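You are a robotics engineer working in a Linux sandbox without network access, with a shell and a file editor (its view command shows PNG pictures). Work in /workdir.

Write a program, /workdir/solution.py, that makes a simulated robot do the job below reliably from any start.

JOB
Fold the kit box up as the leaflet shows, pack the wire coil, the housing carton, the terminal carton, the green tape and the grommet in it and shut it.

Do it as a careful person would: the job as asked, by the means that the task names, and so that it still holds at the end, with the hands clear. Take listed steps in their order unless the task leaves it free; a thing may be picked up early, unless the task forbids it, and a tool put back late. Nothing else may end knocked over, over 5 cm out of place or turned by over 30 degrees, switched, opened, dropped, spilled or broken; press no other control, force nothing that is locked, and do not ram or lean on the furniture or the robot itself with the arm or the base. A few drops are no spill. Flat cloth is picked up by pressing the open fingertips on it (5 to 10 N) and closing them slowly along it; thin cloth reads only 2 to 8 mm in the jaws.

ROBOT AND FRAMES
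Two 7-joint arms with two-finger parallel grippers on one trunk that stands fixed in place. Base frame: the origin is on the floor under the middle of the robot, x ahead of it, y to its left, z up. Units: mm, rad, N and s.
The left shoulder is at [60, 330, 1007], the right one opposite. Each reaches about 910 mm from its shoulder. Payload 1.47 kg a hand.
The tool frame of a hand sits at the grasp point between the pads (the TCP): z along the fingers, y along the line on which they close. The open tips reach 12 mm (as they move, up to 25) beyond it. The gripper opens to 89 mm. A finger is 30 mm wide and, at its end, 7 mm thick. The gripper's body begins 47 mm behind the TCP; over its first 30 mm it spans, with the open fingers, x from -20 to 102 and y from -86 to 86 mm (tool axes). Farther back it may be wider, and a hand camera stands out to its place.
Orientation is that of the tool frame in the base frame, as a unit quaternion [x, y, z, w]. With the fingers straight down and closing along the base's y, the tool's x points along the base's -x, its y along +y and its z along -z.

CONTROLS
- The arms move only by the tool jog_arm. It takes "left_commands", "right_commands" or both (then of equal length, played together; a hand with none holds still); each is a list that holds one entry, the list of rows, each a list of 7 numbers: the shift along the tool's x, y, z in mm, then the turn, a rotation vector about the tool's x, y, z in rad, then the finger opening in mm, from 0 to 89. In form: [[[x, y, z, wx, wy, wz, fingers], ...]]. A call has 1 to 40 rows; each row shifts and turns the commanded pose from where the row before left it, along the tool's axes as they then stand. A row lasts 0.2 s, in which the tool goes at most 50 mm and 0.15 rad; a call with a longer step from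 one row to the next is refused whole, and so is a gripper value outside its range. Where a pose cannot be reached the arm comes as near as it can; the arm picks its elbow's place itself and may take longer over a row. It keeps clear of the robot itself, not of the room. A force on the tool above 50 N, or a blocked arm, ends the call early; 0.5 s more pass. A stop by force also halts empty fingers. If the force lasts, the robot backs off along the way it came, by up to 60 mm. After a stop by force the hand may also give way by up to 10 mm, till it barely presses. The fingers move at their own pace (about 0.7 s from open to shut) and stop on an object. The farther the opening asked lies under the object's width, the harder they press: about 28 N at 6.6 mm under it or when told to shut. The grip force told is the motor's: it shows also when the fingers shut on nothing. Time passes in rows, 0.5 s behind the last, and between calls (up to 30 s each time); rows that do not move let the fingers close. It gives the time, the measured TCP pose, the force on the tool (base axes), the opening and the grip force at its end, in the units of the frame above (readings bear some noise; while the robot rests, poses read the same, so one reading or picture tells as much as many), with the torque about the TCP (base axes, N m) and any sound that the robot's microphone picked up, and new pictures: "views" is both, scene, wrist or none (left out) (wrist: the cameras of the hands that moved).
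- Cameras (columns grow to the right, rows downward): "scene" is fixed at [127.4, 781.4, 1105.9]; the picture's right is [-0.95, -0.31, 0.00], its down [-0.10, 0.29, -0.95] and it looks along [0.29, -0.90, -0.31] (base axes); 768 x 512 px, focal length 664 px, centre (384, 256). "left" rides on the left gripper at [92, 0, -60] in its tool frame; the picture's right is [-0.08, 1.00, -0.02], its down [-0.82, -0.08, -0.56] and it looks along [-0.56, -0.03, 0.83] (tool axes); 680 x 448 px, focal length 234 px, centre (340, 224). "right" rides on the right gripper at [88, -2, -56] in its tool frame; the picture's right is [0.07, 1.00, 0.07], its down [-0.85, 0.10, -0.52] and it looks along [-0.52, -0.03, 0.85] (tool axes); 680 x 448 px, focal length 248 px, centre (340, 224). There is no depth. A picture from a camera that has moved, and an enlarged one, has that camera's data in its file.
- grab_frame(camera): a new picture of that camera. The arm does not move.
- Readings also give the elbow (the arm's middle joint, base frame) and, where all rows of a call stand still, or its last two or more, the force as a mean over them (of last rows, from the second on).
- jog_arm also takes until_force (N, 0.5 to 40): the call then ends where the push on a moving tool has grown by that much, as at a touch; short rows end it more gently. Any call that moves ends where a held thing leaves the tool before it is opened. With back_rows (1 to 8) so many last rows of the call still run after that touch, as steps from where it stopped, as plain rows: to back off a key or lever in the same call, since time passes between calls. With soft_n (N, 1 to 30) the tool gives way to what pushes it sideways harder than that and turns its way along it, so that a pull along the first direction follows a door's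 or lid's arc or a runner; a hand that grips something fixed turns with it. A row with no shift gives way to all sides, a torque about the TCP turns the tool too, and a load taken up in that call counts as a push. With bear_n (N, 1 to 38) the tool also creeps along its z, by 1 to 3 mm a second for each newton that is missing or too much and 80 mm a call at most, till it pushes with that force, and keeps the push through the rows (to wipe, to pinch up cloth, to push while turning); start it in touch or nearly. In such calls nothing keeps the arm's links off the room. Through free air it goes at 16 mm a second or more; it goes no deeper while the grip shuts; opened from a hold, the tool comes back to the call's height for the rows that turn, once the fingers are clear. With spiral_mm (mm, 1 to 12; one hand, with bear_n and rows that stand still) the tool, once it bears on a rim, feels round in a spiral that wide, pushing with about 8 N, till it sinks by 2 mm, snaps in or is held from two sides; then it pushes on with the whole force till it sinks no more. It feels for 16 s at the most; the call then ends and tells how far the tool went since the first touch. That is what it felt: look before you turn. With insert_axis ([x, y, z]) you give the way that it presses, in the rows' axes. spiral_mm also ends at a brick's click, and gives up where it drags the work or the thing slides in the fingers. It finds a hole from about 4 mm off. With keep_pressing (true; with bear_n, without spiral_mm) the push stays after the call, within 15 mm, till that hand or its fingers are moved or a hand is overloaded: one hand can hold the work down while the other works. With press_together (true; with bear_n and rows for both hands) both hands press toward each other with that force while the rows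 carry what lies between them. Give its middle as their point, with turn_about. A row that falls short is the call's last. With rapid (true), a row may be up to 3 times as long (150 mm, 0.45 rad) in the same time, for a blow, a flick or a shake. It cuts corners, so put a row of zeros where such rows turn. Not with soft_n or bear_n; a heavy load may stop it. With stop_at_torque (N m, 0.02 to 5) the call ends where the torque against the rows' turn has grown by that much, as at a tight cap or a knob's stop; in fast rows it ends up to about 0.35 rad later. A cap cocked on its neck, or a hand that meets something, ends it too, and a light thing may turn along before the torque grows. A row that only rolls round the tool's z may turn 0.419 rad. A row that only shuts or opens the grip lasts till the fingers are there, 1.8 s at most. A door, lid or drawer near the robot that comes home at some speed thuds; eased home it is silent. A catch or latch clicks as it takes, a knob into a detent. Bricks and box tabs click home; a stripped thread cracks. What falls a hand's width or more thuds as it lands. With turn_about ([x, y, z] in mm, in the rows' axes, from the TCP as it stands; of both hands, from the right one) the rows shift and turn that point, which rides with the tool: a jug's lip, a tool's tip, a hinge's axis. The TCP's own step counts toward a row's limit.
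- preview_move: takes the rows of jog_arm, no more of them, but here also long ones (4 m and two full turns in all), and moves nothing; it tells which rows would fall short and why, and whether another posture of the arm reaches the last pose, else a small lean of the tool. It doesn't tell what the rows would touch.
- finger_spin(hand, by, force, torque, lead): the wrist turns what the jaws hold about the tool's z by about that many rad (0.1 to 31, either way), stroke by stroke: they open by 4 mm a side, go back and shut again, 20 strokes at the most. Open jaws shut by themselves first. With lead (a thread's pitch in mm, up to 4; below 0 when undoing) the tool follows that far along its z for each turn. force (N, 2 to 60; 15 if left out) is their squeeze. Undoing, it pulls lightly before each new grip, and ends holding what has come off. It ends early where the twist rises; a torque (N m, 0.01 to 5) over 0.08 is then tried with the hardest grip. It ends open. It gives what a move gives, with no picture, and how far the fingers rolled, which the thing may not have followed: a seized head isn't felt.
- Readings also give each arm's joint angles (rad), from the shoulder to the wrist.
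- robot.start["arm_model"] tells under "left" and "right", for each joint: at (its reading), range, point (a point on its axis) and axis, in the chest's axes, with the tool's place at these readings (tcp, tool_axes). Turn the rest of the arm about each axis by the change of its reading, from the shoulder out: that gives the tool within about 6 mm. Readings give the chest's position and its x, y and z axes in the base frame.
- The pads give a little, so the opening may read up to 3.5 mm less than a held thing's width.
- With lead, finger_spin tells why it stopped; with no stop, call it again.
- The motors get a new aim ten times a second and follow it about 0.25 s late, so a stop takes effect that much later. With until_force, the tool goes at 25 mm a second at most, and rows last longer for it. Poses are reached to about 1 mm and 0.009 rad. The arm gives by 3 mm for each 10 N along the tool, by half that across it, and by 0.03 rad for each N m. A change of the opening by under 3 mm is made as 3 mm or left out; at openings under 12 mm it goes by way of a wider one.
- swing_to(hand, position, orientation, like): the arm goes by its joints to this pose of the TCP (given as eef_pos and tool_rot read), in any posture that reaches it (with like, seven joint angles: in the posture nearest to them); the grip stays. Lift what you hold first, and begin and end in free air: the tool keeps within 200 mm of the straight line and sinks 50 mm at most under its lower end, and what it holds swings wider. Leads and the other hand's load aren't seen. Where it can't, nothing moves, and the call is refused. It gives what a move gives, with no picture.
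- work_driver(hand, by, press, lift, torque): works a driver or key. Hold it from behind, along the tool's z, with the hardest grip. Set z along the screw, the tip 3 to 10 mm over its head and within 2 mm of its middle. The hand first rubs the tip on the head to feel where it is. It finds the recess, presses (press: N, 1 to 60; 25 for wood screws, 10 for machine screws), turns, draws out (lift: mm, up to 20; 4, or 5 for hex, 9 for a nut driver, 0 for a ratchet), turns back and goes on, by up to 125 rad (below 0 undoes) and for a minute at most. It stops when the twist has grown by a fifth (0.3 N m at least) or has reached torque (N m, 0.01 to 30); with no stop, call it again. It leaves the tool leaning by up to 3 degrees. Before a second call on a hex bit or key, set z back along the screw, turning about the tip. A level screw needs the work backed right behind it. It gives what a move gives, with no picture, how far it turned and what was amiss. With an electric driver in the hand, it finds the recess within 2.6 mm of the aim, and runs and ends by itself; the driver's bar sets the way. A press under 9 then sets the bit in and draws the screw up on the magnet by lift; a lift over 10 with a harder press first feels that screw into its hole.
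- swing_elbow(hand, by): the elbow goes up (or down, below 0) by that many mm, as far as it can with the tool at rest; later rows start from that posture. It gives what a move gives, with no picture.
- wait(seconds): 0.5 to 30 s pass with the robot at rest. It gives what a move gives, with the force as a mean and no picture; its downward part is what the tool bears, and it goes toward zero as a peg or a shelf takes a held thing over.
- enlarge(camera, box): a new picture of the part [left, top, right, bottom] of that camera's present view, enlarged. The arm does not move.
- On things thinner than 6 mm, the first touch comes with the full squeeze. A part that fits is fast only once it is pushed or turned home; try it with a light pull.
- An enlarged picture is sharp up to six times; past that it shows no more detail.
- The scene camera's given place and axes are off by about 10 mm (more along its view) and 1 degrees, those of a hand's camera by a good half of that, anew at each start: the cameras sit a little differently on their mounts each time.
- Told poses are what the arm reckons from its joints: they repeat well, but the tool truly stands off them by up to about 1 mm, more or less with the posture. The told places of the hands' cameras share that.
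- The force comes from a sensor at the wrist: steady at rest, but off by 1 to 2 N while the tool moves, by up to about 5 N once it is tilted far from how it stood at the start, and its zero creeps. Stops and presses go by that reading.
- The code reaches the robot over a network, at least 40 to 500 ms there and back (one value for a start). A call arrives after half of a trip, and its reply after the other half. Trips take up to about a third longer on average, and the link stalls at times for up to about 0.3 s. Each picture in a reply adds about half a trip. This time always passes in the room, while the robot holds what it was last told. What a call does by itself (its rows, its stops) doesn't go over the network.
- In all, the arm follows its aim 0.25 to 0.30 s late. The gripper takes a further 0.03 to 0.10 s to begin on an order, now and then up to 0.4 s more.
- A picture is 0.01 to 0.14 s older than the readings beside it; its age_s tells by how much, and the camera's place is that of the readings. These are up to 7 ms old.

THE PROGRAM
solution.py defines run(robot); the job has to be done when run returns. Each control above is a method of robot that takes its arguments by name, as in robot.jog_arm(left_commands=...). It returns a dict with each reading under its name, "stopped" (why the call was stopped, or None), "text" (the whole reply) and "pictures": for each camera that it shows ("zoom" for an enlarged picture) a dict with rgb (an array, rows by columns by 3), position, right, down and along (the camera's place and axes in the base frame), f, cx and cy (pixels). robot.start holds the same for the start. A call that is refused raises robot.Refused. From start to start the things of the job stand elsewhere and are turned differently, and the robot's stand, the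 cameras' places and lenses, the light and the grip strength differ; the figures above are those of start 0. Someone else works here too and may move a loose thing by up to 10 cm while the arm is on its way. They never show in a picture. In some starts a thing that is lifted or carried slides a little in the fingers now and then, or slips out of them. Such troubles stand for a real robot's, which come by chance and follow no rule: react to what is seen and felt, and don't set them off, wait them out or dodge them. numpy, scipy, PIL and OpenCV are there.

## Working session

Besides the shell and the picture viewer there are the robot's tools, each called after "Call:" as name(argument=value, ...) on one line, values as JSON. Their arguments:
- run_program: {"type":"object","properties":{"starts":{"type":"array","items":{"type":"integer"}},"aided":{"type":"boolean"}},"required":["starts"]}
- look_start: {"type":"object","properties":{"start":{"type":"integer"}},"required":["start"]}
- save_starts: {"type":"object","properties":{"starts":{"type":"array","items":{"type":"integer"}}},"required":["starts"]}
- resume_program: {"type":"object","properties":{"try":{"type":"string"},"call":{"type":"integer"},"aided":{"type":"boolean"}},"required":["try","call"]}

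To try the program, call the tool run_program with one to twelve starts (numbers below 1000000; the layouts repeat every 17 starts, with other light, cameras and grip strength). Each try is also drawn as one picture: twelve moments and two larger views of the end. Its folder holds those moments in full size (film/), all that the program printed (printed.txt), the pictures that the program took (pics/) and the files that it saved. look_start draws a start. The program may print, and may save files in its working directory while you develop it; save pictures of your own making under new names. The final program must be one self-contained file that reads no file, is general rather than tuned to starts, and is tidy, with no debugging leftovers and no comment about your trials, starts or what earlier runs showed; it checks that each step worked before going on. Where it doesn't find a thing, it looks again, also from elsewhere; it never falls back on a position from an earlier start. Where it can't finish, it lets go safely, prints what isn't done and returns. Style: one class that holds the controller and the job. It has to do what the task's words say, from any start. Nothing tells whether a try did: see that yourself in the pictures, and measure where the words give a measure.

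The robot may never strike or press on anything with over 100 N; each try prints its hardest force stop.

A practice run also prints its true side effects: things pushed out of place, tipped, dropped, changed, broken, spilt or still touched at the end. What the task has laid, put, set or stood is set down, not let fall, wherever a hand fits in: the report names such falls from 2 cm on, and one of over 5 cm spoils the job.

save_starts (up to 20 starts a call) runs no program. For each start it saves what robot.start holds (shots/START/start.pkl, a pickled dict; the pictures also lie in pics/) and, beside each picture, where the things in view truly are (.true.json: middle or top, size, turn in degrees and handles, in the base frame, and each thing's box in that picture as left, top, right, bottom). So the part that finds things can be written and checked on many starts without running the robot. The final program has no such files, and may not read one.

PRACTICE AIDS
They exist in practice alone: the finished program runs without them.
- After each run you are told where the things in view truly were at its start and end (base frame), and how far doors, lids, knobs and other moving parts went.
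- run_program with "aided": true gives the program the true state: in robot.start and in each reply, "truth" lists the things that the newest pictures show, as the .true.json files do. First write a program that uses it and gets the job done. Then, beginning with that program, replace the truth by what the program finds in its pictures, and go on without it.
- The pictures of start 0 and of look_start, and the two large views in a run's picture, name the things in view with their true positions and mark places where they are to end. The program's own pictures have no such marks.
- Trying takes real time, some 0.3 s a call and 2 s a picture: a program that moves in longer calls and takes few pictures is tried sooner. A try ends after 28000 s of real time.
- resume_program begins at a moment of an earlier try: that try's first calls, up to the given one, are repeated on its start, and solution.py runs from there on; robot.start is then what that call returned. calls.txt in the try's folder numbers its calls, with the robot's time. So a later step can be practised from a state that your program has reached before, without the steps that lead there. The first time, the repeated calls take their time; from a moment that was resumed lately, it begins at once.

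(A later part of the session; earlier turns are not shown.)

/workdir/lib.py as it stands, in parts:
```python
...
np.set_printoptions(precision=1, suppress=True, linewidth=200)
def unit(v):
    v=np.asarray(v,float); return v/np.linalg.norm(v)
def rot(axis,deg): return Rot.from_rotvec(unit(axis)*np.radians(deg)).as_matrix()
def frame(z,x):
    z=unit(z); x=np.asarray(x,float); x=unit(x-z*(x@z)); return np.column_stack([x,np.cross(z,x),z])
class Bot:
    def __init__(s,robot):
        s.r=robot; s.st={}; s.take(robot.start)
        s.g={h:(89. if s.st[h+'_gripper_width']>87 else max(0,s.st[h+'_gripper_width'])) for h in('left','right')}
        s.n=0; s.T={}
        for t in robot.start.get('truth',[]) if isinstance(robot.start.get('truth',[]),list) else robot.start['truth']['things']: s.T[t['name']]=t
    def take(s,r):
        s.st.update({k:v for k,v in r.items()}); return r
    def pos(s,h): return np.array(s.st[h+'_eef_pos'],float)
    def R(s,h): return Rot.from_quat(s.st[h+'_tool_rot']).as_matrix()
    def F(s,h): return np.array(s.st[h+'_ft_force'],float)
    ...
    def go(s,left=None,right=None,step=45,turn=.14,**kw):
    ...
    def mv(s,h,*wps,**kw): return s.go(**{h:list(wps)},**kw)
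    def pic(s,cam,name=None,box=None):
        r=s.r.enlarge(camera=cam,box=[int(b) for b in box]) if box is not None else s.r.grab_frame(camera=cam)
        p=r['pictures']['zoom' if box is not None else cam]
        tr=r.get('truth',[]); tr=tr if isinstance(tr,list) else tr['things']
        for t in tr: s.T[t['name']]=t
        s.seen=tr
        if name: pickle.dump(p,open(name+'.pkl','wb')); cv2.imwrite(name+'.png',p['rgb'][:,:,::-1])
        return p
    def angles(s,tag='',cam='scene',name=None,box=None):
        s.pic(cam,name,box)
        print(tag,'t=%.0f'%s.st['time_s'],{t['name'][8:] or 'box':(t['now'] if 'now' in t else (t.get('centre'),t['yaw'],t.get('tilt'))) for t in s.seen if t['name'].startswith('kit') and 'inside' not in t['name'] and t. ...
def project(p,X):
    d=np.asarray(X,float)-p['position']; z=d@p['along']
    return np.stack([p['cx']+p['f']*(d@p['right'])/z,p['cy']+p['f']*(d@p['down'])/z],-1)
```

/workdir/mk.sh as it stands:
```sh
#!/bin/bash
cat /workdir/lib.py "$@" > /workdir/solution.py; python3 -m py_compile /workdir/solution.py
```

View /workdir/v/m.png

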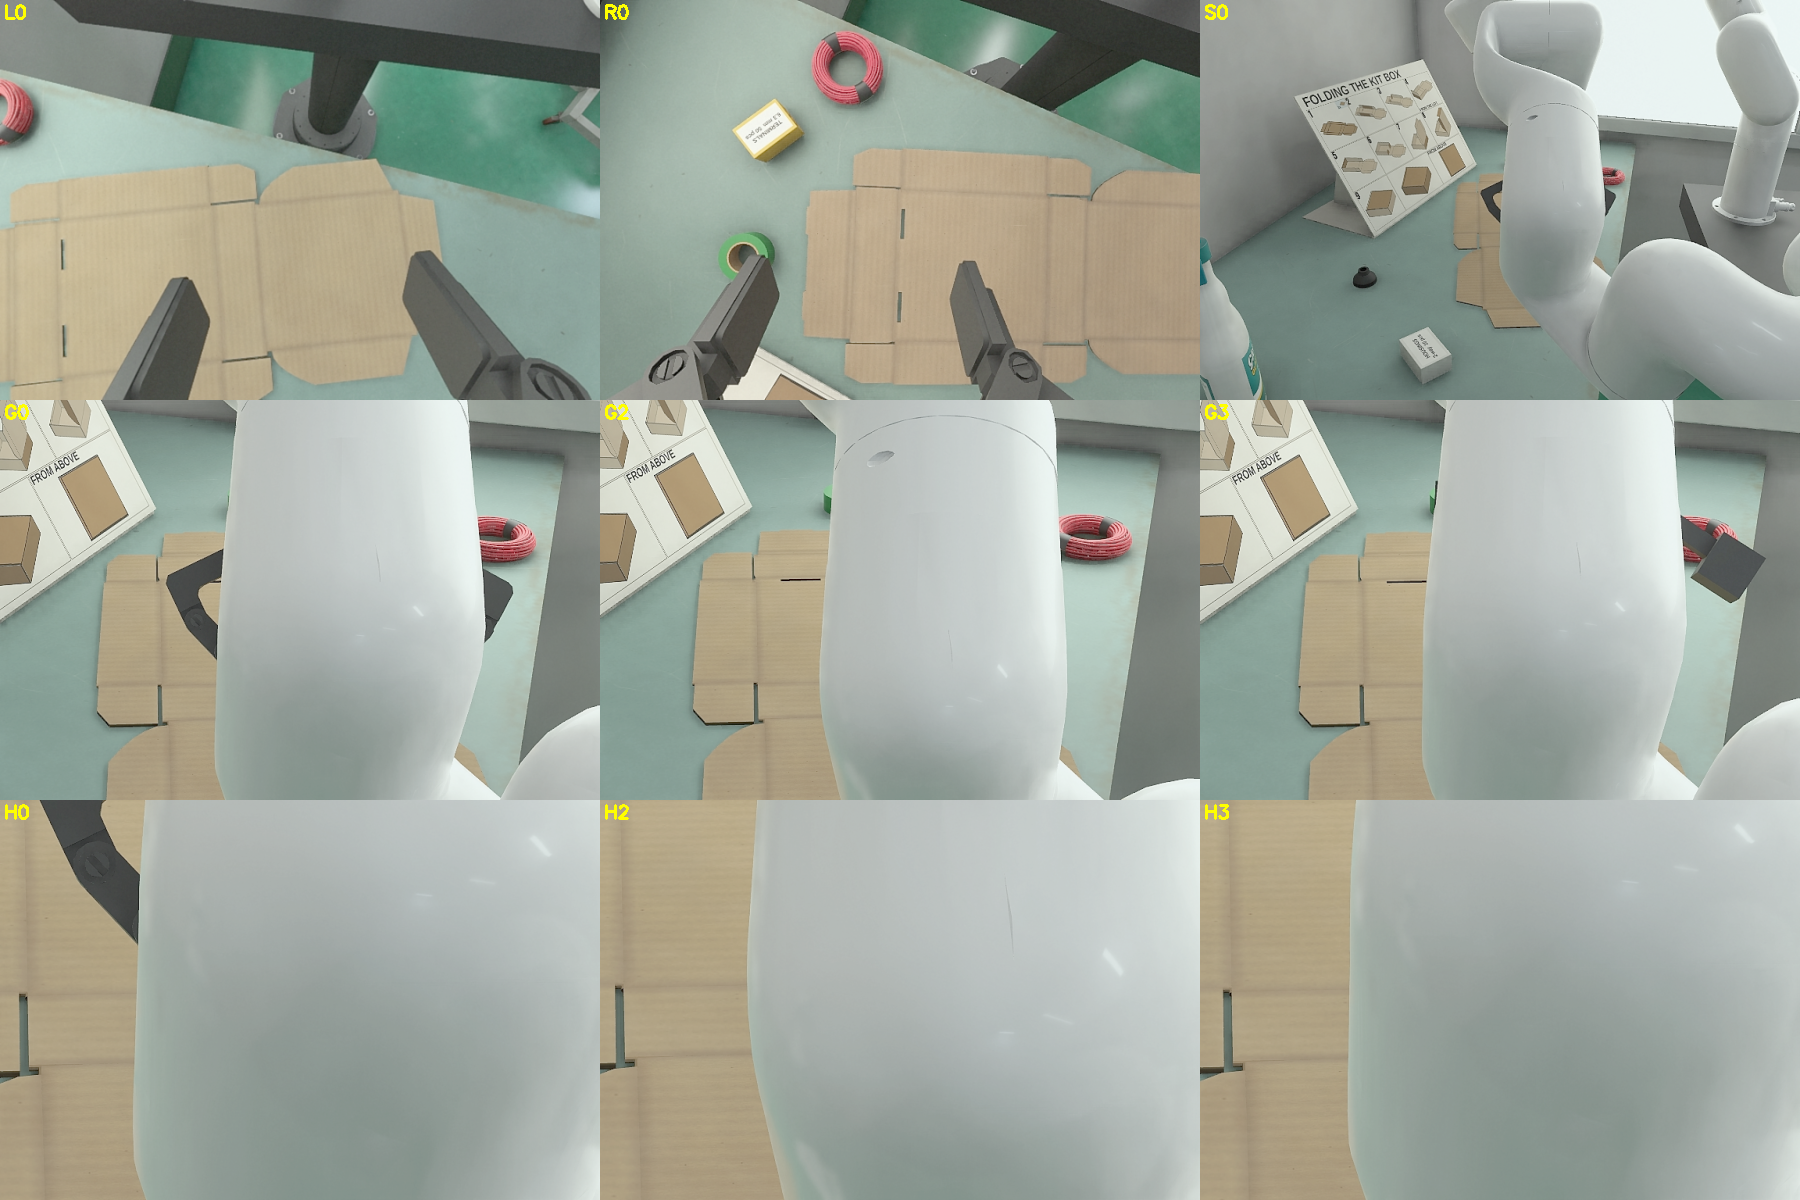

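```bash
cd /workdir && cat > exp/e2.py <<'E'
def run(robot):
    b=Bot(robot)
    sc=robot.start['pictures']['scene']
    r=robot.swing_to(hand='left',position=[100,650,1000],orientation=[0,1,0,0]); b.take(r); print(r['text'])
    P=np.array([480,100,930.])
    d=unit((P-sc['position'])*[1,1,0]); dd=unit(P-sc['position']); side=np.cross(d,[0,0,1]); dn=np.cross(dd,side)
    for k,(x,g) in enumerate([(-dd,89),(-dd,45),(-dd,0),(-side,0)]):
        if k==0: b.mv('right',(P,frame([0,0,-1],[-1,0,0])))
        r=b.mv('right',(P,frame(dn,-x if k==3 else -x),g),(None,),(None,),(None,),(None,)); print(r['right_joint angles'],r['right_gripper_width'])
        px=project(sc,b.pos('right')-dn*90)
        p=b.pic('scene','G%d'%k,[px[0]-195,px[1]-130,px[0]+195,px[1]+130])
        pickle.dump((b.pos('right'),b.R('right')),open('G%d_pose.pkl'%k,'wb'))
        px=project(sc,b.pos('right')-dn*15)
        p=b.pic('scene','H%d'%k,[px[0]-90,px[1]-60,px[0]+90,px[1]+60])
E
./mk.sh exp/e2.py
cat > rect.py <<'E'
from lib import *
def rectify(p,O,ex,ey,xs,ys,s):
    X,Y=np.meshgrid(np.arange(xs[0],xs[1],1/s),np.arange(ys[0],ys[1],1/s))
    px=project(p,O+X[...,None]*ex+Y[...,None]*ey).astype(np.float32)
    return cv2.remap(p['rgb'][:,:,::-1],px[...,0]-.5,px[...,1]-.5,cv2.INTER_CUBIC)
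def grid(im,xs,ys,s,d=10):
    o=im.copy()
    for x in range(int(np.ceil(xs[0]/d))*d,xs[1],d):
        cv2.line(o,(int((x-xs[0])*s),0),(int((x-xs[0])*s),im.shape[0]),(255,0,0) if x%(5*d) else (0,0,255),1)
    for y in range(int(np.ceil(ys[0]/d))*d,ys[1],d):
        cv2.line(o,(0,int((y-ys[0])*s)),(im.shape[1],int((y-ys[0])*s)),(255,0,0) if y%(5*d) else (0,0,255),1)
    o=cv2.addWeighted(o,.25,im,.75,0)
    for x in range(int(np.ceil(xs[0]/d/5))*d*5,xs[1],d*5): cv2.putText(o,str(x),(int((x-xs[0])*s),14),0,.5,(0,0,255),1)
    for y in range(int(np.ceil(ys[0]/d/5))*d*5,ys[1],d*5): cv2.putText(o,str(y),(0,int((y-ys[0])*s)),0,.5,(0,0,255),1)
    return o
E
python3 - <<'E'
from rect import *
B=rot([0,0,1],12.85); O=np.array([536,-253,738.8])
xs=(-220,390); ys=(-160,160); s=3
out=None
for n in ['L0','R0','L2','L4','R2','R4','R3','R1']:
    p=pickle.load(open(f'runs/003_start12/{n}.pkl','rb'))
    im=rectify(p,O,B[:,1],B[:,0],xs,ys,s)
    if out is None: out=im
    else:
        m=cv2.erode((im.sum(2)>0).astype(np.uint8),np.ones((9,9)))>0; m&=im[...,2]>50; out[m]=im[m]
cv2.imwrite('v/m.png',grid((255*(out/255.)**.6).astype(np.uint8),xs,ys,s))
E
```

```text
(no output)
```

View /workdir/v/m.png

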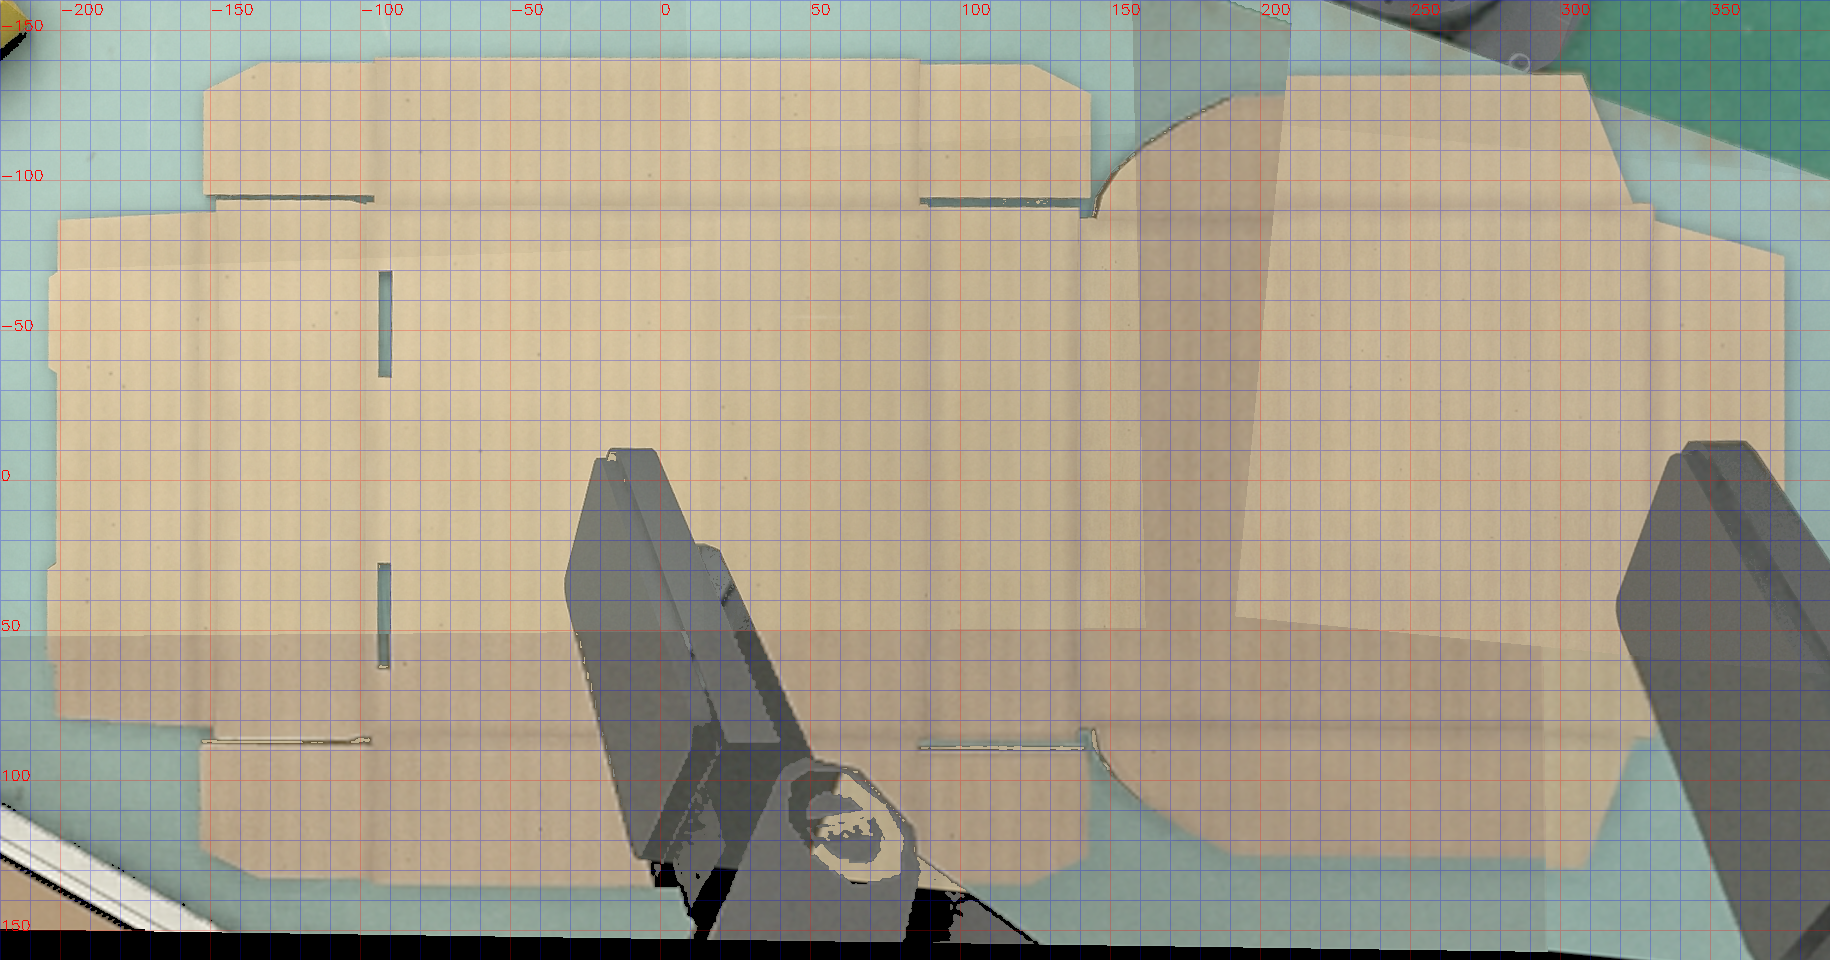

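Call:
run_program(starts=[12], aided=true)

```text
start 12: the program ran to its end; ended at 26 s after 14 calls; force stops 0; side effects: none; picture: runs/004_start12/film.png
truly, at the start (base frame, mm): kit box middle [536.0, -253.0, 737.0], turned 13.0 degrees; wire coil middle [345.0, -465.0, 745.0]; kit box inside top [535.0, -252.0, 739.0], turned 13.0 degrees; housing carton middle [602.0, 209.0, 750.0], turned -44.0 degrees; terminal carton middle [444.0, -530.0, 749.0], turned -37.0 degrees; green tape middle [588.0, -518.0, 745.0], turned 155.0 degrees; grommet middle [760.0, 51.0, 749.0], turned -28.0 degrees; kit box lid middle [483.0, -20.0, 737.0], turned to 0.0 degrees (shut 90.0, open 0.0); kit box left lid wing middle [377.0, -41.0, 737.0], turned to 0.0 degrees (shut 90.0, open 0.0); kit box back wall middle [509.0, -134.0, 737.0], turned to -0.0 degrees (shut 90.0, open 0.0); kit box lid flap middle [458.0, 89.0, 737.0], turned to 0.0 degrees (shut 90.0, open 0.0); kit box right lid wing middle [586.0, 7.0, 737.0], turned to 0.0 degrees (shut 90.0, open 0.0); kit box left back ear middle [395.0, -161.0, 737.0], turned to 0.0 degrees (shut 90.0, open 0.0); kit box right back ear middle [623.0, -109.0, 737.0], turned to 0.0 degrees (shut 90.0, open 0.0); kit box left side middle [422.0, -280.0, 737.0], turned to 0.0 degrees (shut 90.0, open 0.0); kit box left front ear middle [449.0, -399.0, 737.0], turned to -0.0 degrees (shut 90.0, open 0.0)
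truly, at the end (base frame, mm): kit box middle [536.0, -253.0, 737.0], turned 13.0 degrees; wire coil middle [345.0, -465.0, 745.0]; kit box inside top [535.0, -252.0, 739.0], turned 13.0 degrees; housing carton middle [602.0, 209.0, 750.0], turned -44.0 degrees; terminal carton middle [444.0, -530.0, 749.0], turned -37.0 degrees; green tape middle [588.0, -518.0, 745.0], turned 155.0 degrees; grommet middle [760.0, 51.0, 749.0], turned -28.0 degrees; kit box lid flap middle [458.0, 89.0, 737.0], turned to 0.0 degrees (shut 90.0, open 0.0); kit box lid middle [483.0, -20.0, 737.0], turned to 0.0 degrees (shut 90.0, open 0.0); kit box right lid wing middle [586.0, 7.0, 737.0], turned to 0.0 degrees (shut 90.0, open 0.0); kit box left lid wing middle [377.0, -41.0, 737.0], turned to 0.0 degrees (shut 90.0, open 0.0); kit box back wall middle [509.0, -134.0, 737.0], turned to -0.0 degrees (shut 90.0, open 0.0); kit box right back ear middle [623.0, -109.0, 737.0], turned to 0.0 degrees (shut 90.0, open 0.0); kit box left back ear middle [395.0, -161.0, 737.0], turned to 0.0 degrees (shut 90.0, open 0.0); spray bottle middle [808.0, 314.0, 871.0], turned -46.0 degrees; kit box right side middle [650.0, -227.0, 737.0], turned to 0.0 degrees (shut 90.0, open 0.0)
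truly, parts that move: kit box lid turns from 90 (shut) to 0 (open) degrees: 0 at the start, 0 to 0 on the way, 0 at the end; kit box left lid wing turns from 90 (shut) to 0 (open) degrees: 0 at the start, 0 to 0 on the way, 0 at the end; kit box back wall turns from 90 (shut) to 0 (open) degrees: -0 at the start, -0 to -0 on the way, -0 at the end; kit box lid flap turns from 90 (shut) to 0 (open) degrees: 0 at the start, 0 to 0 on the way, 0 at the end; kit box right lid wing turns from 90 (shut) to 0 (open) degrees: 0 at the start, 0 to 0 on the way, 0 at the end; kit box left back ear turns from 90 (shut) to 0 (open) degrees: 0 at the start, 0 to 0 on the way, 0 at the end; kit box right back ear turns from 90 (shut) to 0 (open) degrees: 0 at the start, 0 to 0 on the way, 0 at the end; kit box left side turns from 90 (shut) to 0 (open) degrees: 0 at the start, 0 to 0 on the way, 0 at the end
time_s: 5.1
left_eef_pos: [99.3, 650.2, 999.7]
left_tool_rot: [0.0, 1.0, -0.002, 0.001]
left_ft_force: [-0.1, 0.2, 0.1]
left_ft_torque: [-0.03, -0.01, 0.01]
left_gripper_width: 88.8
left_grip_force: 0.1
left_joint angles: [-2.07, -0.613, 0.504, 2.423, 0.295, 1.286, 1.41]
left_elbow: [145.0, 227.0, 1272.9]
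right_eef_pos: [414.7, -495.3, 1073.3]
right_tool_rot: [-0.001, 1.0, 0.0, 0.0]
right_ft_force: [0.0, 0.2, 0.0]
right_ft_torque: [-0.03, 0.0, 0.0]
right_gripper_width: 88.8
right_grip_force: 0.0
right_joint angles: [-1.07, -0.351, 0.525, 2.035, 0.176, 1.415, 2.541]
right_elbow: [55.0, -266.0, 1298.1]
chest position: [0.2, 0.2, 1006.9]
chest axes: [[1.0, 0.0, 0.0], [0.0, 1.0, -0.0001], [0.0, 0.0001, 1.0]]
[-1.524, -1.602, 1.176, 1.794, 2.023, 2.054, 1.482] 88.8
[-1.532, -1.595, 1.178, 1.782, 2.019, 2.063, 1.477] 45.2
[-1.525, -1.599, 1.18, 1.791, 2.021, 2.058, 1.473] 0.0
[-1.475, -1.454, 1.285, 1.785, 1.881, 1.925, 2.993] 0.0
```

```bash
cd /workdir && python3 - <<'E'
from rect import *
ims=[]
for k in range(4):
    P,R=pickle.load(open(f'runs/004_start12/G{k}_pose.pkl','rb'))
    p=pickle.load(open(f'runs/004_start12/G{k}.pkl','rb')); h=pickle.load(open(f'runs/004_start12/H{k}.pkl','rb'))
    ex=R[:,1] if k<3 else R[:,0]
    xs=(-100,100) if k<3 else (-70,130); ys=(-230,40); s=2.4
    im=rectify(p,P,ex,R[:,2],xs,ys,s); i2=rectify(h,P,ex,R[:,2],xs,ys,s)
    m=cv2.erode((i2.sum(2)>0).astype(np.uint8),np.ones((9,9)))>0; im[m]=i2[m]
    ims.append(grid((255*(im/255.)**.5).astype(np.uint8),xs,ys,s))
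cv2.imwrite('v/m.png',np.hstack(ims))
E
```

```text
(no output)
```

View /workdir/v/m.png

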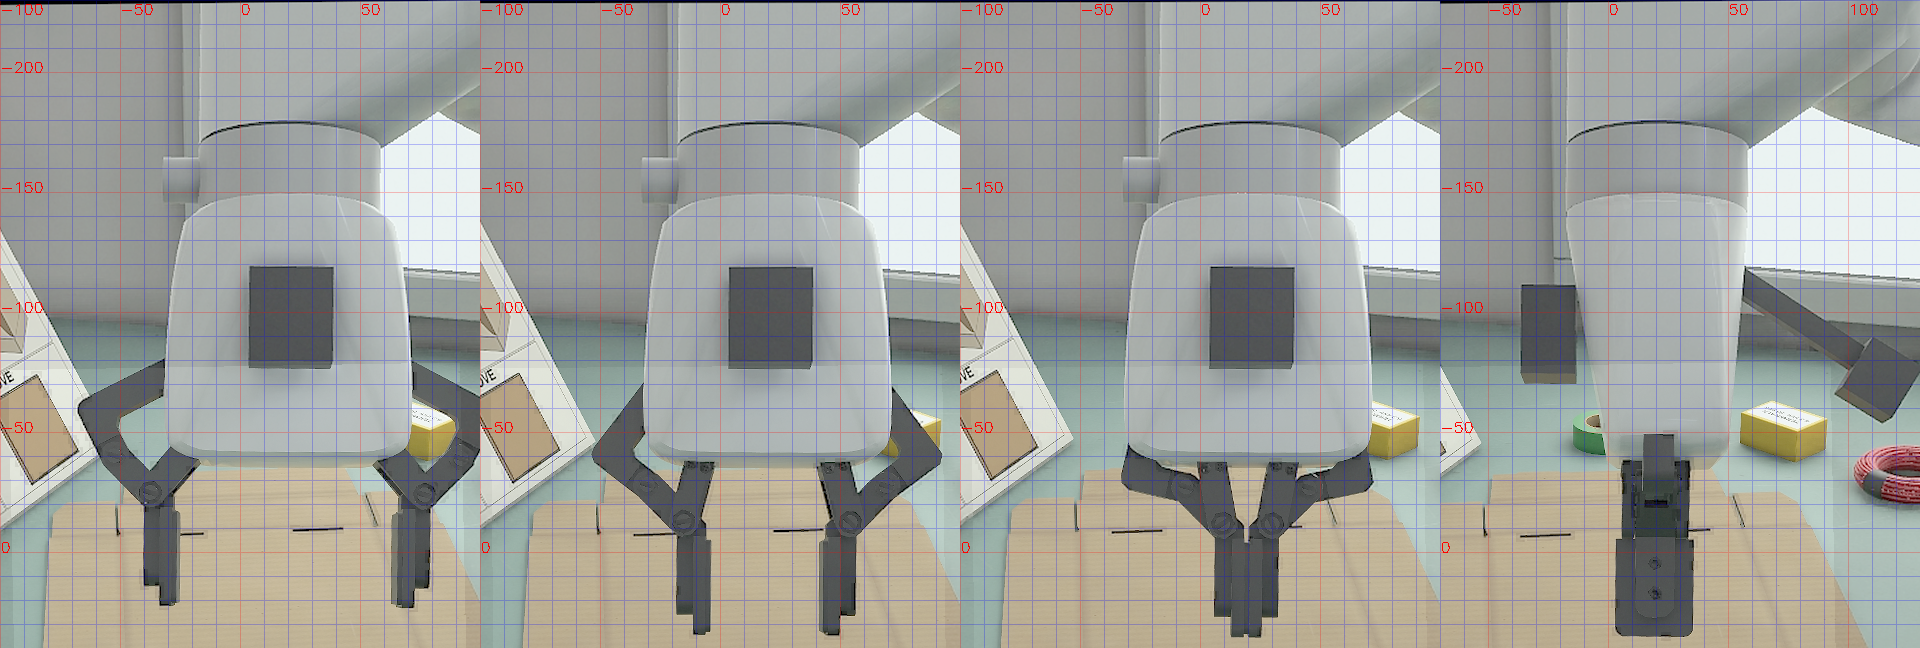

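```bash
cd /workdir && cat >> lib.py <<'E'
LOC={'kit box':(0,0),'kit box lid':(0,239.5),'kit box back wall':(0,122.5),'kit box lid flap':(0,351.5),'kit box left side':(-117,0),'kit box right side':(117,0),'kit box front wall':(0,-122.5),'kit box inner wall':(0,-179.5),'kit box left front ear':(-117.5,-122.5),'kit box left back ear':(-117.5,121.5),'kit box left lid wing':(-107,243),'kit box right lid wing':(107,243)}
def truepose(b):
    A=np.array([LOC[k] for k in LOC if k in b.T],float); C=np.array([b.T[k]['centre'][:2] for k in LOC if k in b.T])
    a=A-A.mean(0); c=C-C.mean(0); yaw=np.degrees(np.arctan2((a[:,0]*c[:,1]-a[:,1]*c[:,0]).sum(),(a*c).sum()))
    B=rot([0,0,1],yaw); o=C.mean(0)-B[:2,:2]@A.mean(0)
    return np.array([*o,b.T['kit box']['foot_top_z'][0]]),B
E
cat > exp/e3.py <<'E'
def run(robot):
    b=Bot(robot); O,B=truepose(b)
    W=lambda u,v,z:O+B@[u,v,z]
    loc=lambda h:B.T@(b.pos(h)-O)
    def show(t): print(t,'L',loc('left'),B.T@b.F('left'),'R',loc('right'),B.T@b.F('right'))
    RL=B@frame([0,0,-1],[0,1,0]); RR=B@frame([0,0,-1],[0,-1,0])
    b.go(left=[(W(40,70,150),RL,0),(W(40,70,40),)],right=[(W(-158,-30,150),RR,0),(W(-158,-30,37),)])
    print(b.st['left_joint angles'],b.st['right_joint angles']); show('above')
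    r=b.mv('right',(W(-158,-30,15),),step=1.5,until_force=2); show('touch'); print(r['text'][:300])
    zt=loc('right')[2]
    b.take(robot.wait(seconds=.5)); show('wait')
    b.take(robot.jog_arm(right_commands=[[[0,0,0,0,0,0,0]]])); show('zero row')
    for i in range(3): b.take(robot.jog_arm(right_commands=[[[0,0,1,0,0,0,0]]])); show('+1')
    for i in range(6): b.take(robot.jog_arm(right_commands=[[[0,0,-1,0,0,0,0]]])); show('-1')
    b.mv('left',(W(40,70,15),),step=1.5,until_force=2); show('touch L')
    r=b.take(robot.jog_arm(left_commands=[[[0,0,0,0,0,0,0]]*4],bear_n=15,keep_pressing=True)); show('bear'); print(r['stopped'],r['text'][:100])
    b.mv('right',(W(-158,-30,zt+.8),)); show('hover')
    b.mv('right',(W(-140,-30,zt+.8),),step=1,until_force=4); show('edge')
    p=loc('right'); R0=51.5
    for a in [0,4,8,14,20,30,40,50,60]:
        r=R0-.5
        b.mv('right',(W(p[0]+R0-r*np.cos(np.radians(a)),-30,p[2]+r*np.sin(np.radians(a))),),step=3); show('arc%d'%a)
        if a in(8,30,60): b.angles()
    b.mv('right',(b.pos('right')+B@[-20,0,15],)); show('off'); b.angles()
    robot.wait(seconds=5); b.angles()
E
./mk.sh exp/e3.py
```

```text
(no output)
```

Call:
run_program(starts=[7], aided=true)

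```text
start 7: the program crashed; ended at 48 s after 18 calls; force stops 0; side effects: none; picture: runs/005_start7/film.png
truly, at the start (base frame, mm): kit box middle [580.0, -76.0, 734.0], turned 3.0 degrees; wire coil middle [751.0, -288.0, 741.0]; kit box inside top [580.0, -75.0, 736.0], turned 3.0 degrees; housing carton middle [676.0, 358.0, 748.0], turned -13.0 degrees; terminal carton middle [443.0, -284.0, 746.0], turned 124.0 degrees; green tape middle [461.0, -438.0, 743.0], turned -103.0 degrees; grommet middle [830.0, 240.0, 747.0], turned -85.0 degrees; kit box left front ear middle [470.0, -206.0, 734.0], turned to -0.0 degrees (shut 90.0, open 0.0); kit box left back ear middle [456.0, 38.0, 734.0], turned to 0.0 degrees (shut 90.0, open 0.0); kit box left lid wing middle [459.0, 160.0, 734.0], turned to 0.0 degrees (shut 90.0, open 0.0); kit box left side middle [463.0, -83.0, 734.0], turned to 0.0 degrees (shut 90.0, open 0.0); kit box lid middle [566.0, 162.0, 734.0], turned to 0.0 degrees (shut 90.0, open 0.0); kit box back wall middle [573.0, 46.0, 734.0], turned to -0.0 degrees (shut 90.0, open 0.0); kit box front wall middle [587.0, -198.0, 734.0], turned to -0.0 degrees (shut 90.0, open 0.0); kit box wall top middle [589.0, -227.0, 734.0], turned to -0.0 degrees (shut 90.0, open 0.0); kit box inner wall middle [590.0, -256.0, 734.0], turned to 0.0 degrees (shut 90.0, open 0.0)
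truly, at the end (base frame, mm): kit box middle [580.0, -76.0, 734.0], turned 3.0 degrees; wire coil middle [751.0, -288.0, 741.0]; kit box inside top [580.0, -75.0, 736.0], turned 3.0 degrees; housing carton middle [676.0, 358.0, 748.0], turned -13.0 degrees; terminal carton middle [443.0, -284.0, 746.0], turned 124.0 degrees; green tape middle [461.0, -438.0, 743.0], turned -103.0 degrees; grommet middle [830.0, 240.0, 747.0], turned -85.0 degrees; kit box left side middle [463.0, -83.0, 734.0], turned to 0.0 degrees (shut 90.0, open 0.0); kit box left front ear middle [470.0, -206.0, 734.0], turned to -0.0 degrees (shut 90.0, open 0.0); kit box back wall middle [573.0, 46.0, 734.0], turned to -0.0 degrees (shut 90.0, open 0.0); kit box left back ear middle [456.0, 38.0, 734.0], turned to 0.0 degrees (shut 90.0, open 0.0); kit box right back ear middle [689.0, 52.0, 734.0], turned to 0.0 degrees (shut 90.0, open 0.0); kit box front wall middle [587.0, -198.0, 734.0], turned to -0.0 degrees (shut 90.0, open 0.0); kit box right side middle [697.0, -69.0, 734.0], turned to 0.0 degrees (shut 90.0, open 0.0); kit box lid middle [566.0, 162.0, 734.0], turned to 0.0 degrees (shut 90.0, open 0.0); kit box wall top middle [589.0, -227.0, 734.0], turned to -0.0 degrees (shut 90.0, open 0.0)
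truly, parts that move: kit box left front ear turns from 90 (shut) to 0 (open) degrees: -0 at the start, -0 to -0 on the way, -0 at the end; kit box left back ear turns from 90 (shut) to 0 (open) degrees: 0 at the start, 0 to 0 on the way, 0 at the end; kit box left lid wing turns from 90 (shut) to 0 (open) degrees: 0 at the start, 0 to 0 on the way, 0 at the end; kit box left side turns from 90 (shut) to 0 (open) degrees: 0 at the start, 0 to 0 on the way, 0 at the end; kit box lid turns from 90 (shut) to 0 (open) degrees: 0 at the start, 0 to 0 on the way, 0 at the end; kit box back wall turns from 90 (shut) to 0 (open) degrees: -0 at the start, -0 to -0 on the way, -0 at the end; kit box front wall turns from 90 (shut) to 0 (open) degrees: -0 at the start, -0 to -0 on the way, -0 at the end; kit box wall top turns from 90 (shut) to 0 (open) degrees: -0 at the start, -0 to -0 on the way, -0 at the end
 -0.1  0.1]
STOP stopped in row 33 (right hand): the force on the tool changed by as much as was asked; the commanded pose now lies on the row's line, as far along as the tool got
touch L [ -3.3  98.4 192. ] [0.2 0.2 0.1] R [-159.2  -29.5   24. ] [-0.  -0.3  0.8]
time_s: 28.0
left_eef_pos: [571.0, 21.6, 925.0]
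left_tool_rot: [0.527, 0.85, 0.0, -0.001]
left_ft_force: [0.2, 0.2, 0.1]
left_ft_torque: [-0.02, 0.03, 0.0]
left_gripper_width: 0.0
left_grip_force: 18.6
left_joint angles: [-0.26, 1.513, 1.951, 1.44, -1.56, 1.957, -3.058]
left_elbow: [354.1, 358.0, 10
wait L [ -3.3  98.4 192. ] [0.  0.  0.3] R [-159.2  -29.5   24. ] [0.  0.  0.3]
zero row L [ -3.3  98.4 192. ] [ 0.3 -0.   0.2] R [-159.2  -29.5   24. ] [0.  0.  0.4]
+1 L [ -3.3  98.4 192.1] [0.1 0.1 0.3] R [-159.1  -29.5   23.9] [-0.4 -0.8  2.7]
+1 L [ -3.3  98.4 192.1] [0.1 0.1 0.2] R [-159.1  -29.5   23.9] [-1.  -1.6  5.2]
+1 L [ -3.4  98.3 192.1] [ 0.1 -0.   0.3] R [-159.2  -29.5   23.9] [-1.7 -2.4  7.3]
-1 L [ -3.3  98.4 192.1] [0.2 0.2 0.2] R [-159.1  -29.5   23.9] [-1.1 -1.5  5.1]
-1 L [ -3.3  98.4 192.1] [0.4 0.1 0.2] R [-159.1  -29.5   23.9] [-0.5 -0.9  2.9]
-1 L [ -3.3  98.4 192. ] [0.1 0.3 0.3] R [-159.2  -29.5   23.9] [ 0.1 -0.1  0.7]
-1 L [ -3.2  98.4 192. ] [0.4 0.1 0.4] R [-159.1  -29.5   25.2] [ 0.1 -0.  -0.1]
-1 L [ -3.3  98.4 192. ] [0.4 0.3 0.4] R [-159.3  -29.5   26.1] [-0.1 -0.1  0. ]
-1 L [ -3.2  98.4 192. ] [0.1 0.1 0.3] R [-159.4  -29.4   27.3] [-0.1 -0.2  0. ]
Traceback (most recent call last):
  File "solution.py", line 79, in run
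    b.mv('left',(W(40,70,15),),step=1.5,until_force=2); show('touch L')
    ~~~~^^^^^^^^^^^^^^^^^^^^^^^^^^^^^^^^^^^^^^^^^^^^^^
  File "solution.py", line 44, in mv
    def mv(s,h,*wps,**kw): return s.go(**{h:list(wps)},**kw)
                                  ~~~~^^^^^^^^^^^^^^^^^^^^^^
  File "solution.py", line 40, in go
    r=s.take(s.r.jog_arm(**{h+'_commands':[s.rows(h,P[h][i:i+40])] for h in P},**kw))
             ~~~~~~~~~~~^^^^^^^^^^^^^^^^^^^^^^^^^^^^^^^^^^^^^^^^^^^^^^^^^^^^^^^^^^^^
Refused: row 1 steps farther than a row can; nothing moved
```

```bash
cd /workdir && python3 - <<'E'
s=open('lib.py').read()
a=s.index('class Bot:'); e=s.index('    def mv(')
new='''class Arm:
    def __init__(s,m,chest):
        s.at=np.array(m['at']); s.rng=np.array(m['range']); s.pt=np.array(m['point'])+chest; s.ax=np.array([unit(a) for a in m['axis']])
        s.tcp=np.array(m['tcp'])+chest; s.R0=Rot.from_matrix(np.array(m['tool_axes']).T).as_matrix()
    def fk(s,q):
        R=np.eye(3); t=np.zeros(3); P=[];A=[]
        for M,p,a in zip(Rot.from_rotvec(s.ax*(q-s.at)[:,None]).as_matrix(),s.pt,s.ax):
            P.append(R@p+t); A.append(R@a); t=t+R@(p-M@p); R=R@M
        return R@s.tcp+t,R@s.R0,np.array(P),np.array(A)
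    def ik(s,q,p,Q,n=12,pull=.3):
        q=np.array(q,float)
        for i in range(n):
            t,R,P,A=s.fk(q)
            e=np.r_[(p-t)/300,Rot.from_matrix(Q@R.T).as_rotvec()]
            J=np.vstack([np.cross(A,t-P).T/300,A.T]); Ji=J.T@np.linalg.inv(J@J.T+1e-3*np.eye(6))
            z=np.zeros(7); z[2]=-pull*q[2]*(i<n-3)
            d=Ji@e+z-Ji@(J@z); q+=d*min(1,.4/max(1e-9,abs(d).max()))
            q[:6]=np.clip(q[:6],s.rng[:6,0],s.rng[:6,1])
        return q,np.linalg.norm(e)*300
class Bot:
    def __init__(s,robot):
        s.r=robot; s.st={}; s.take(robot.start)
        s.g={h:(89. if s.st[h+'_gripper_width']>87 else 0. if s.st[h+'_grip_force']>5 else max(0,s.st[h+'_gripper_width'])) for h in('left','right')}
        s.n=0; s.T={}; s.cmd={}
        am=robot.start.get('arm_model') or ARM
        s.arm={h:Arm(am[h],np.array([0,0,1007.])) for h in s.g}
        for h in s.g: s.sync(h)
        for t in robot.start.get('truth',[]): s.T[t['name']]=t
    def sync(s,h): s.cmd[h]=(s.pos(h),s.R(h))
    def take(s,r):
        s.st.update({k:v for k,v in r.items()}); return r
    def pos(s,h): return np.array(s.st[h+'_eef_pos'],float)
    def R(s,h): return Rot.from_quat(s.st[h+'_tool_rot']).as_matrix()
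    def F(s,h): return np.array(s.st[h+'_ft_force'],float)
    def q(s,h): return np.array(s.st[h+'_joint angles'],float)
    def rows(s,h,poses):
        p,R=s.cmd[h]; out=[]
        for q,Q,g in poses:
            out.append([*(R.T@(q-p)),*Rot.from_matrix(R.T@Q).as_rotvec(),g]); p,R=q,Q
        return [[float(a) for a in r] for r in out]
    def dense(s,h,wps,step=45,turn=.14):
        (p,R),g=s.cmd[h],s.g[h]; out=[]; jq=s.q(h)
        for w in wps:
            q=p if w[0] is None else np.array(w[0],float); Q=R if len(w)<2 or w[1] is None else w[1]
            if len(w)>2 and w[2] is not None: g=w[2]
            qt=Rot.from_matrix(R.T@Q).as_quat(canonical=True); tw=2*np.arctan2(qt[2],qt[3])
            sw=Rot.from_matrix(R.T@Q@rot([0,0,1],-np.degrees(tw))).as_rotvec()
            def seg(tw):
                n=int(max(1,np.ceil(np.linalg.norm(q-p)/(w[3] if len(w)>3 else step)-1e-6),np.ceil(np.hypot(np.linalg.norm(sw),tw)/turn)))
                return [(p+(q-p)*i/n,R@Rot.from_rotvec(sw*i/n).as_matrix()@rot([0,0,1],np.degrees(tw)*i/n),g) for i in range(1,n+1)]
            sg=seg(tw)
            if len(sg)>2:
                for a in sg[1::2]+sg[-1:]: jq,err=s.arm[h].ik(jq,a[0],a[1],4,0)
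                if abs(jq[6])>np.pi:
                    sgn=np.sign(s.arm[h].ax[6]@s.arm[h].R0[:,2]); k=np.sign(jq[6])*2*np.pi
                    sg=seg(tw-sgn*k); jq[6]-=k; print('long way round',h)
            out+=sg; p,R=q,Q
        return out
    def go(s,left=None,right=None,step=45,turn=.14,**kw):
        P={h:s.dense(h,w,step,turn) for h,w in(('left',left),('right',right)) if w}
        n=max(map(len,P.values()))
        for h in P: P[h]+= [P[h][-1]]*(n-len(P[h]))
        for i in range(0,n,40):
            r=s.take(s.r.jog_arm(**{h+'_commands':[s.rows(h,P[h][i:i+40])] for h in P},**kw))
            note=r['text'].split('time_s')[0].strip()
            for h in P:
                *s.cmd[h],s.g[h]=P[h][min(n-1,i+39)]
                if r['stopped'] or 'bear_n' in kw or 'soft_n' in kw or 'commanded' in note: s.cmd[h]=(s.pos(h),s.R(h) if 'soft_n' in kw or np.trace(s.R(h).T@s.cmd[h][1])<2.9993 else s.cmd[h][1])
            if note and 'changed by as much' not in note: print('NOTE',note[:300])
            if r['stopped']: break
        return r
    def trim(s,h):
        p,R=s.cmd[h]; s.sync(h); s.mv(h,(p,R))
'''
s=s[:a]+new+s[e:]
import pickle
s=s.replace('def unit(v)','ARM='+repr(pickle.load(open('shots/0/start.pkl','rb'))['arm_model'])+'\ndef unit(v)',1)
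open('lib.py','w').write(s)
E
cat > exp/e3.py <<'E'
def run(robot):
    b=Bot(robot); O,B=truepose(b)
    W=lambda u,v,z:O+B@[u,v,z]
    loc=lambda h:B.T@(b.pos(h)-O)
    def show(t): print(t,'L',loc('left'),B.T@b.F('left'),'R',loc('right'),B.T@b.F('right'),'cmd',B.T@(b.cmd['right'][0]-O))
    RL=B@frame([0,0,-1],[1,0,0]); RR=B@frame([0,0,-1],[0,-1,0])
    b.go(left=[(W(40,170,270),RL,0),(W(40,70,150),RL,0),(W(40,70,35),)],right=[(W(-158,-130,270),RR,0),(W(-158,-30,150),RR,0),(W(-158,-30,32),)])
    print(b.st['left_joint angles'],b.st['right_joint angles']); show('above')
    r=b.mv('right',(W(-158,-30,15),),step=1.5,until_force=2); show('touch')
    zt=loc('right')[2]
    b.mv('left',(W(40,70,15),),step=1.5,until_force=2); show('touch L')
    b.mv('left',(b.pos('left')-[0,0,7],))
    b.mv('right',(W(-158,-30,zt+.5),)); show('hover')
    b.mv('right',(W(-140,-30,zt+.5),),step=1,until_force=4); show('edge')
    p=loc('right'); R0=51.5
    for a in [0,4,8,14,20,30,40,50,60]:
        r=R0-1.5
        b.mv('right',(W(p[0]+R0-r*np.cos(np.radians(a)),-30,p[2]+r*np.sin(np.radians(a))),),step=3); show('arc%d'%a)
        if a in(8,30,60): b.angles()
    b.mv('right',(b.pos('right')+B@[-20,0,15],)); show('off'); b.angles()
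    robot.wait(seconds=5); b.angles()
E
./mk.sh exp/e3.py
```

```text
(no output)
```

Call:
run_program(starts=[7], aided=true)

```text
start 7: the program ran to its end; ended at 37 s after 23 calls; force stops 0; side effects: kit box is still touched; picture: runs/006_start7/film.png
truly, at the start (base frame, mm): kit box middle [580.0, -76.0, 734.0], turned 3.0 degrees; wire coil middle [751.0, -288.0, 741.0]; kit box inside top [580.0, -75.0, 736.0], turned 3.0 degrees; housing carton middle [676.0, 358.0, 748.0], turned -13.0 degrees; terminal carton middle [443.0, -284.0, 746.0], turned 124.0 degrees; green tape middle [461.0, -438.0, 743.0], turned -103.0 degrees; grommet middle [830.0, 240.0, 747.0], turned -85.0 degrees; kit box left front ear middle [470.0, -206.0, 734.0], turned to -0.0 degrees (shut 90.0, open 0.0); kit box left back ear middle [456.0, 38.0, 734.0], turned to 0.0 degrees (shut 90.0, open 0.0); kit box left lid wing middle [459.0, 160.0, 734.0], turned to 0.0 degrees (shut 90.0, open 0.0); kit box left side middle [463.0, -83.0, 734.0], turned to 0.0 degrees (shut 90.0, open 0.0); kit box lid middle [566.0, 162.0, 734.0], turned to 0.0 degrees (shut 90.0, open 0.0); kit box back wall middle [573.0, 46.0, 734.0], turned to -0.0 degrees (shut 90.0, open 0.0); kit box front wall middle [587.0, -198.0, 734.0], turned to -0.0 degrees (shut 90.0, open 0.0); kit box wall top middle [589.0, -227.0, 734.0], turned to -0.0 degrees (shut 90.0, open 0.0); kit box inner wall middle [590.0, -256.0, 734.0], turned to 0.0 degrees (shut 90.0, open 0.0)
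truly, at the end (base frame, mm): kit box middle [581.0, -77.0, 734.0], turned 3.0 degrees; wire coil middle [751.0, -288.0, 741.0]; kit box inside top [581.0, -75.0, 736.0], turned 3.0 degrees; housing carton middle [676.0, 358.0, 748.0], turned -13.0 degrees; terminal carton middle [443.0, -284.0, 746.0], turned 124.0 degrees; green tape middle [461.0, -438.0, 743.0], turned -103.0 degrees; grommet middle [830.0, 240.0, 747.0], turned -85.0 degrees; kit box back wall middle [574.0, 45.0, 734.0], turned to -0.0 degrees (shut 90.0, open 0.0); kit box left side middle [464.0, -84.0, 734.0], turned to -0.0 degrees (shut 90.0, open 0.0); kit box right back ear middle [691.0, 51.0, 734.0], turned to 0.0 degrees (shut 90.0, open 0.0); kit box right side middle [698.0, -70.0, 734.0], turned to 0.0 degrees (shut 90.0, open 0.0); kit box left front ear middle [471.0, -206.0, 734.0], turned to 0.0 degrees (shut 90.0, open 0.0); kit box left back ear middle [457.0, 38.0, 734.0], turned to 0.0 degrees (shut 90.0, open 0.0); kit box lid middle [567.0, 162.0, 734.0], turned to 0.0 degrees (shut 90.0, open 0.0); kit box front wall middle [588.0, -199.0, 734.0], turned to 0.0 degrees (shut 90.0, open 0.0); kit box right lid wing middle [674.0, 172.0, 734.0], turned to 0.0 degrees (shut 90.0, open 0.0)
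truly, parts that move: kit box left front ear turns from 90 (shut) to 0 (open) degrees: -0 at the start, -0 to -0 on the way, 0 at the end; kit box left back ear turns from 90 (shut) to 0 (open) degrees: 0 at the start, 0 to 0 on the way, 0 at the end; kit box left lid wing turns from 90 (shut) to 0 (open) degrees: 0 at the start, 0 to 0 on the way, 0 at the end; kit box left side turns from 90 (shut) to 0 (open) degrees: 0 at the start, 0 to 0 on the way, -0 at the end; kit box lid turns from 90 (shut) to 0 (open) degrees: 0 at the start, 0 to 0 on the way, 0 at the end; kit box back wall turns from 90 (shut) to 0 (open) degrees: -0 at the start, -0 to -0 on the way, -0 at the end; kit box front wall turns from 90 (shut) to 0 (open) degrees: -0 at the start, -0 to -0 on the way, 0 at the end; kit box wall top turns from 90 (shut) to 0 (open) degrees: -0 at the start, -0 to -0 on the way, -0 at the end
long way round left
long way round right
[0.651, 0.852, -0.152, 1.381, 0.143, 0.92, 0.522] [0.466, 0.239, 0.065, 2.429, -0.033, 0.473, 2.072]
above L [40.4 70.1 35. ] [-0.  -0.1  0.2] R [-158.8  -29.6   30.4] [ 0.2 -0.1  0. ] cmd [-158.  -30.   32.]
touch L [40.4 70.  35. ] [ 0.1 -0.1  0.1] R [-158.6  -29.7   24.2] [0.  0.  0.2] cmd [-158.6  -29.7   24.2]
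touch L L [40.4 69.8 27. ] [0.  0.2 0.7] R [-158.6  -29.8   24.2] [-0.  -0.1  0.1] cmd [-158.6  -29.7   24.2]
hover L [41.8 69.  26.8] [-3.   2.2  9.9] R [-158.2  -30.7   24.2] [ 0.1 -0.   0.1] cmd [-158.   -30.    24.7]
edge L [41.8 69.1 27. ] [-0.4  0.5  1.1] R [-145.1  -29.9   26.5] [ 0.9 -0.2  2.6] cmd [-145.1  -29.9   26.5]
arc0 L [41.8 69.  27.1] [0.  0.4 0.7] R [-145.   -29.9   26.3] [-1.4 -0.4  4.6] cmd [-143.6  -30.    26.5]
arc4 L [41.9 69.  27. ] [-0.2  0.5  0.8] R [-145.4  -29.9   27.3] [ 0.1 -0.2  0. ] cmd [-143.5  -30.    30. ]
arc8 L [41.9 68.9 27.1] [-0.1  0.4  0.6] R [-144.5  -30.4   31.1] [-0.1 -0.1 -0.2] cmd [-143.2  -30.    33.5]
 t=22 {'box': ([581.0, -77.0, 734.0], 3.0, 0)}
arc14 L [41.9 68.9 27. ] [-0.2  0.2  1.1] R [-143.7  -29.9   36.6] [0. 0. 0.] cmd [-142.2  -30.    38.6]
arc20 L [41.9 68.9 27.1] [-0.1  0.3  0.8] R [-142.1  -30.2   41.6] [-0.  -0.2 -0.1] cmd [-140.6  -30.    43.6]
arc30 L [41.9 68.9 27. ] [-0.1  0.4  0.7] R [-137.7  -30.2   49.4] [-0.1  0.  -0.1] cmd [-136.9  -30.    51.5]
 t=26 {'box': ([581.0, -77.0, 734.0], 3.0, 0)}
arc40 L [41.9 69.  27. ] [-0.1  0.1  0.7] R [-133.2  -30.5   56.5] [-0.1  0.  -0.1] cmd [-131.9  -30.    58.6]
arc50 L [41.9 69.  27. ] [0.  0.2 0.9] R [-126.9  -29.9   63. ] [ 0.1 -0.2 -0.2] cmd [-125.8  -30.    64.8]
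arc60 L [41.9 68.9 27. ] [-0.1  0.2  0.9] R [-119.6  -30.7   68. ] [-0.  -0.2 -0.2] cmd [-118.6  -30.    69.8]
 t=30 {'box': ([581.0, -77.0, 734.0], 3.0, 0)}
off L [42.  69.  27.1] [-0.1  0.3  0.7] R [-141.3  -31.6   81.1] [ 0.1 -0.1 -0.1] cmd [-139.6  -30.7   83. ]
 t=31 {'box': ([581.0, -77.0, 734.0], 3.0, 0)}
 t=31 {'box': ([581.0, -77.0, 734.0], 3.0, 0)}
```

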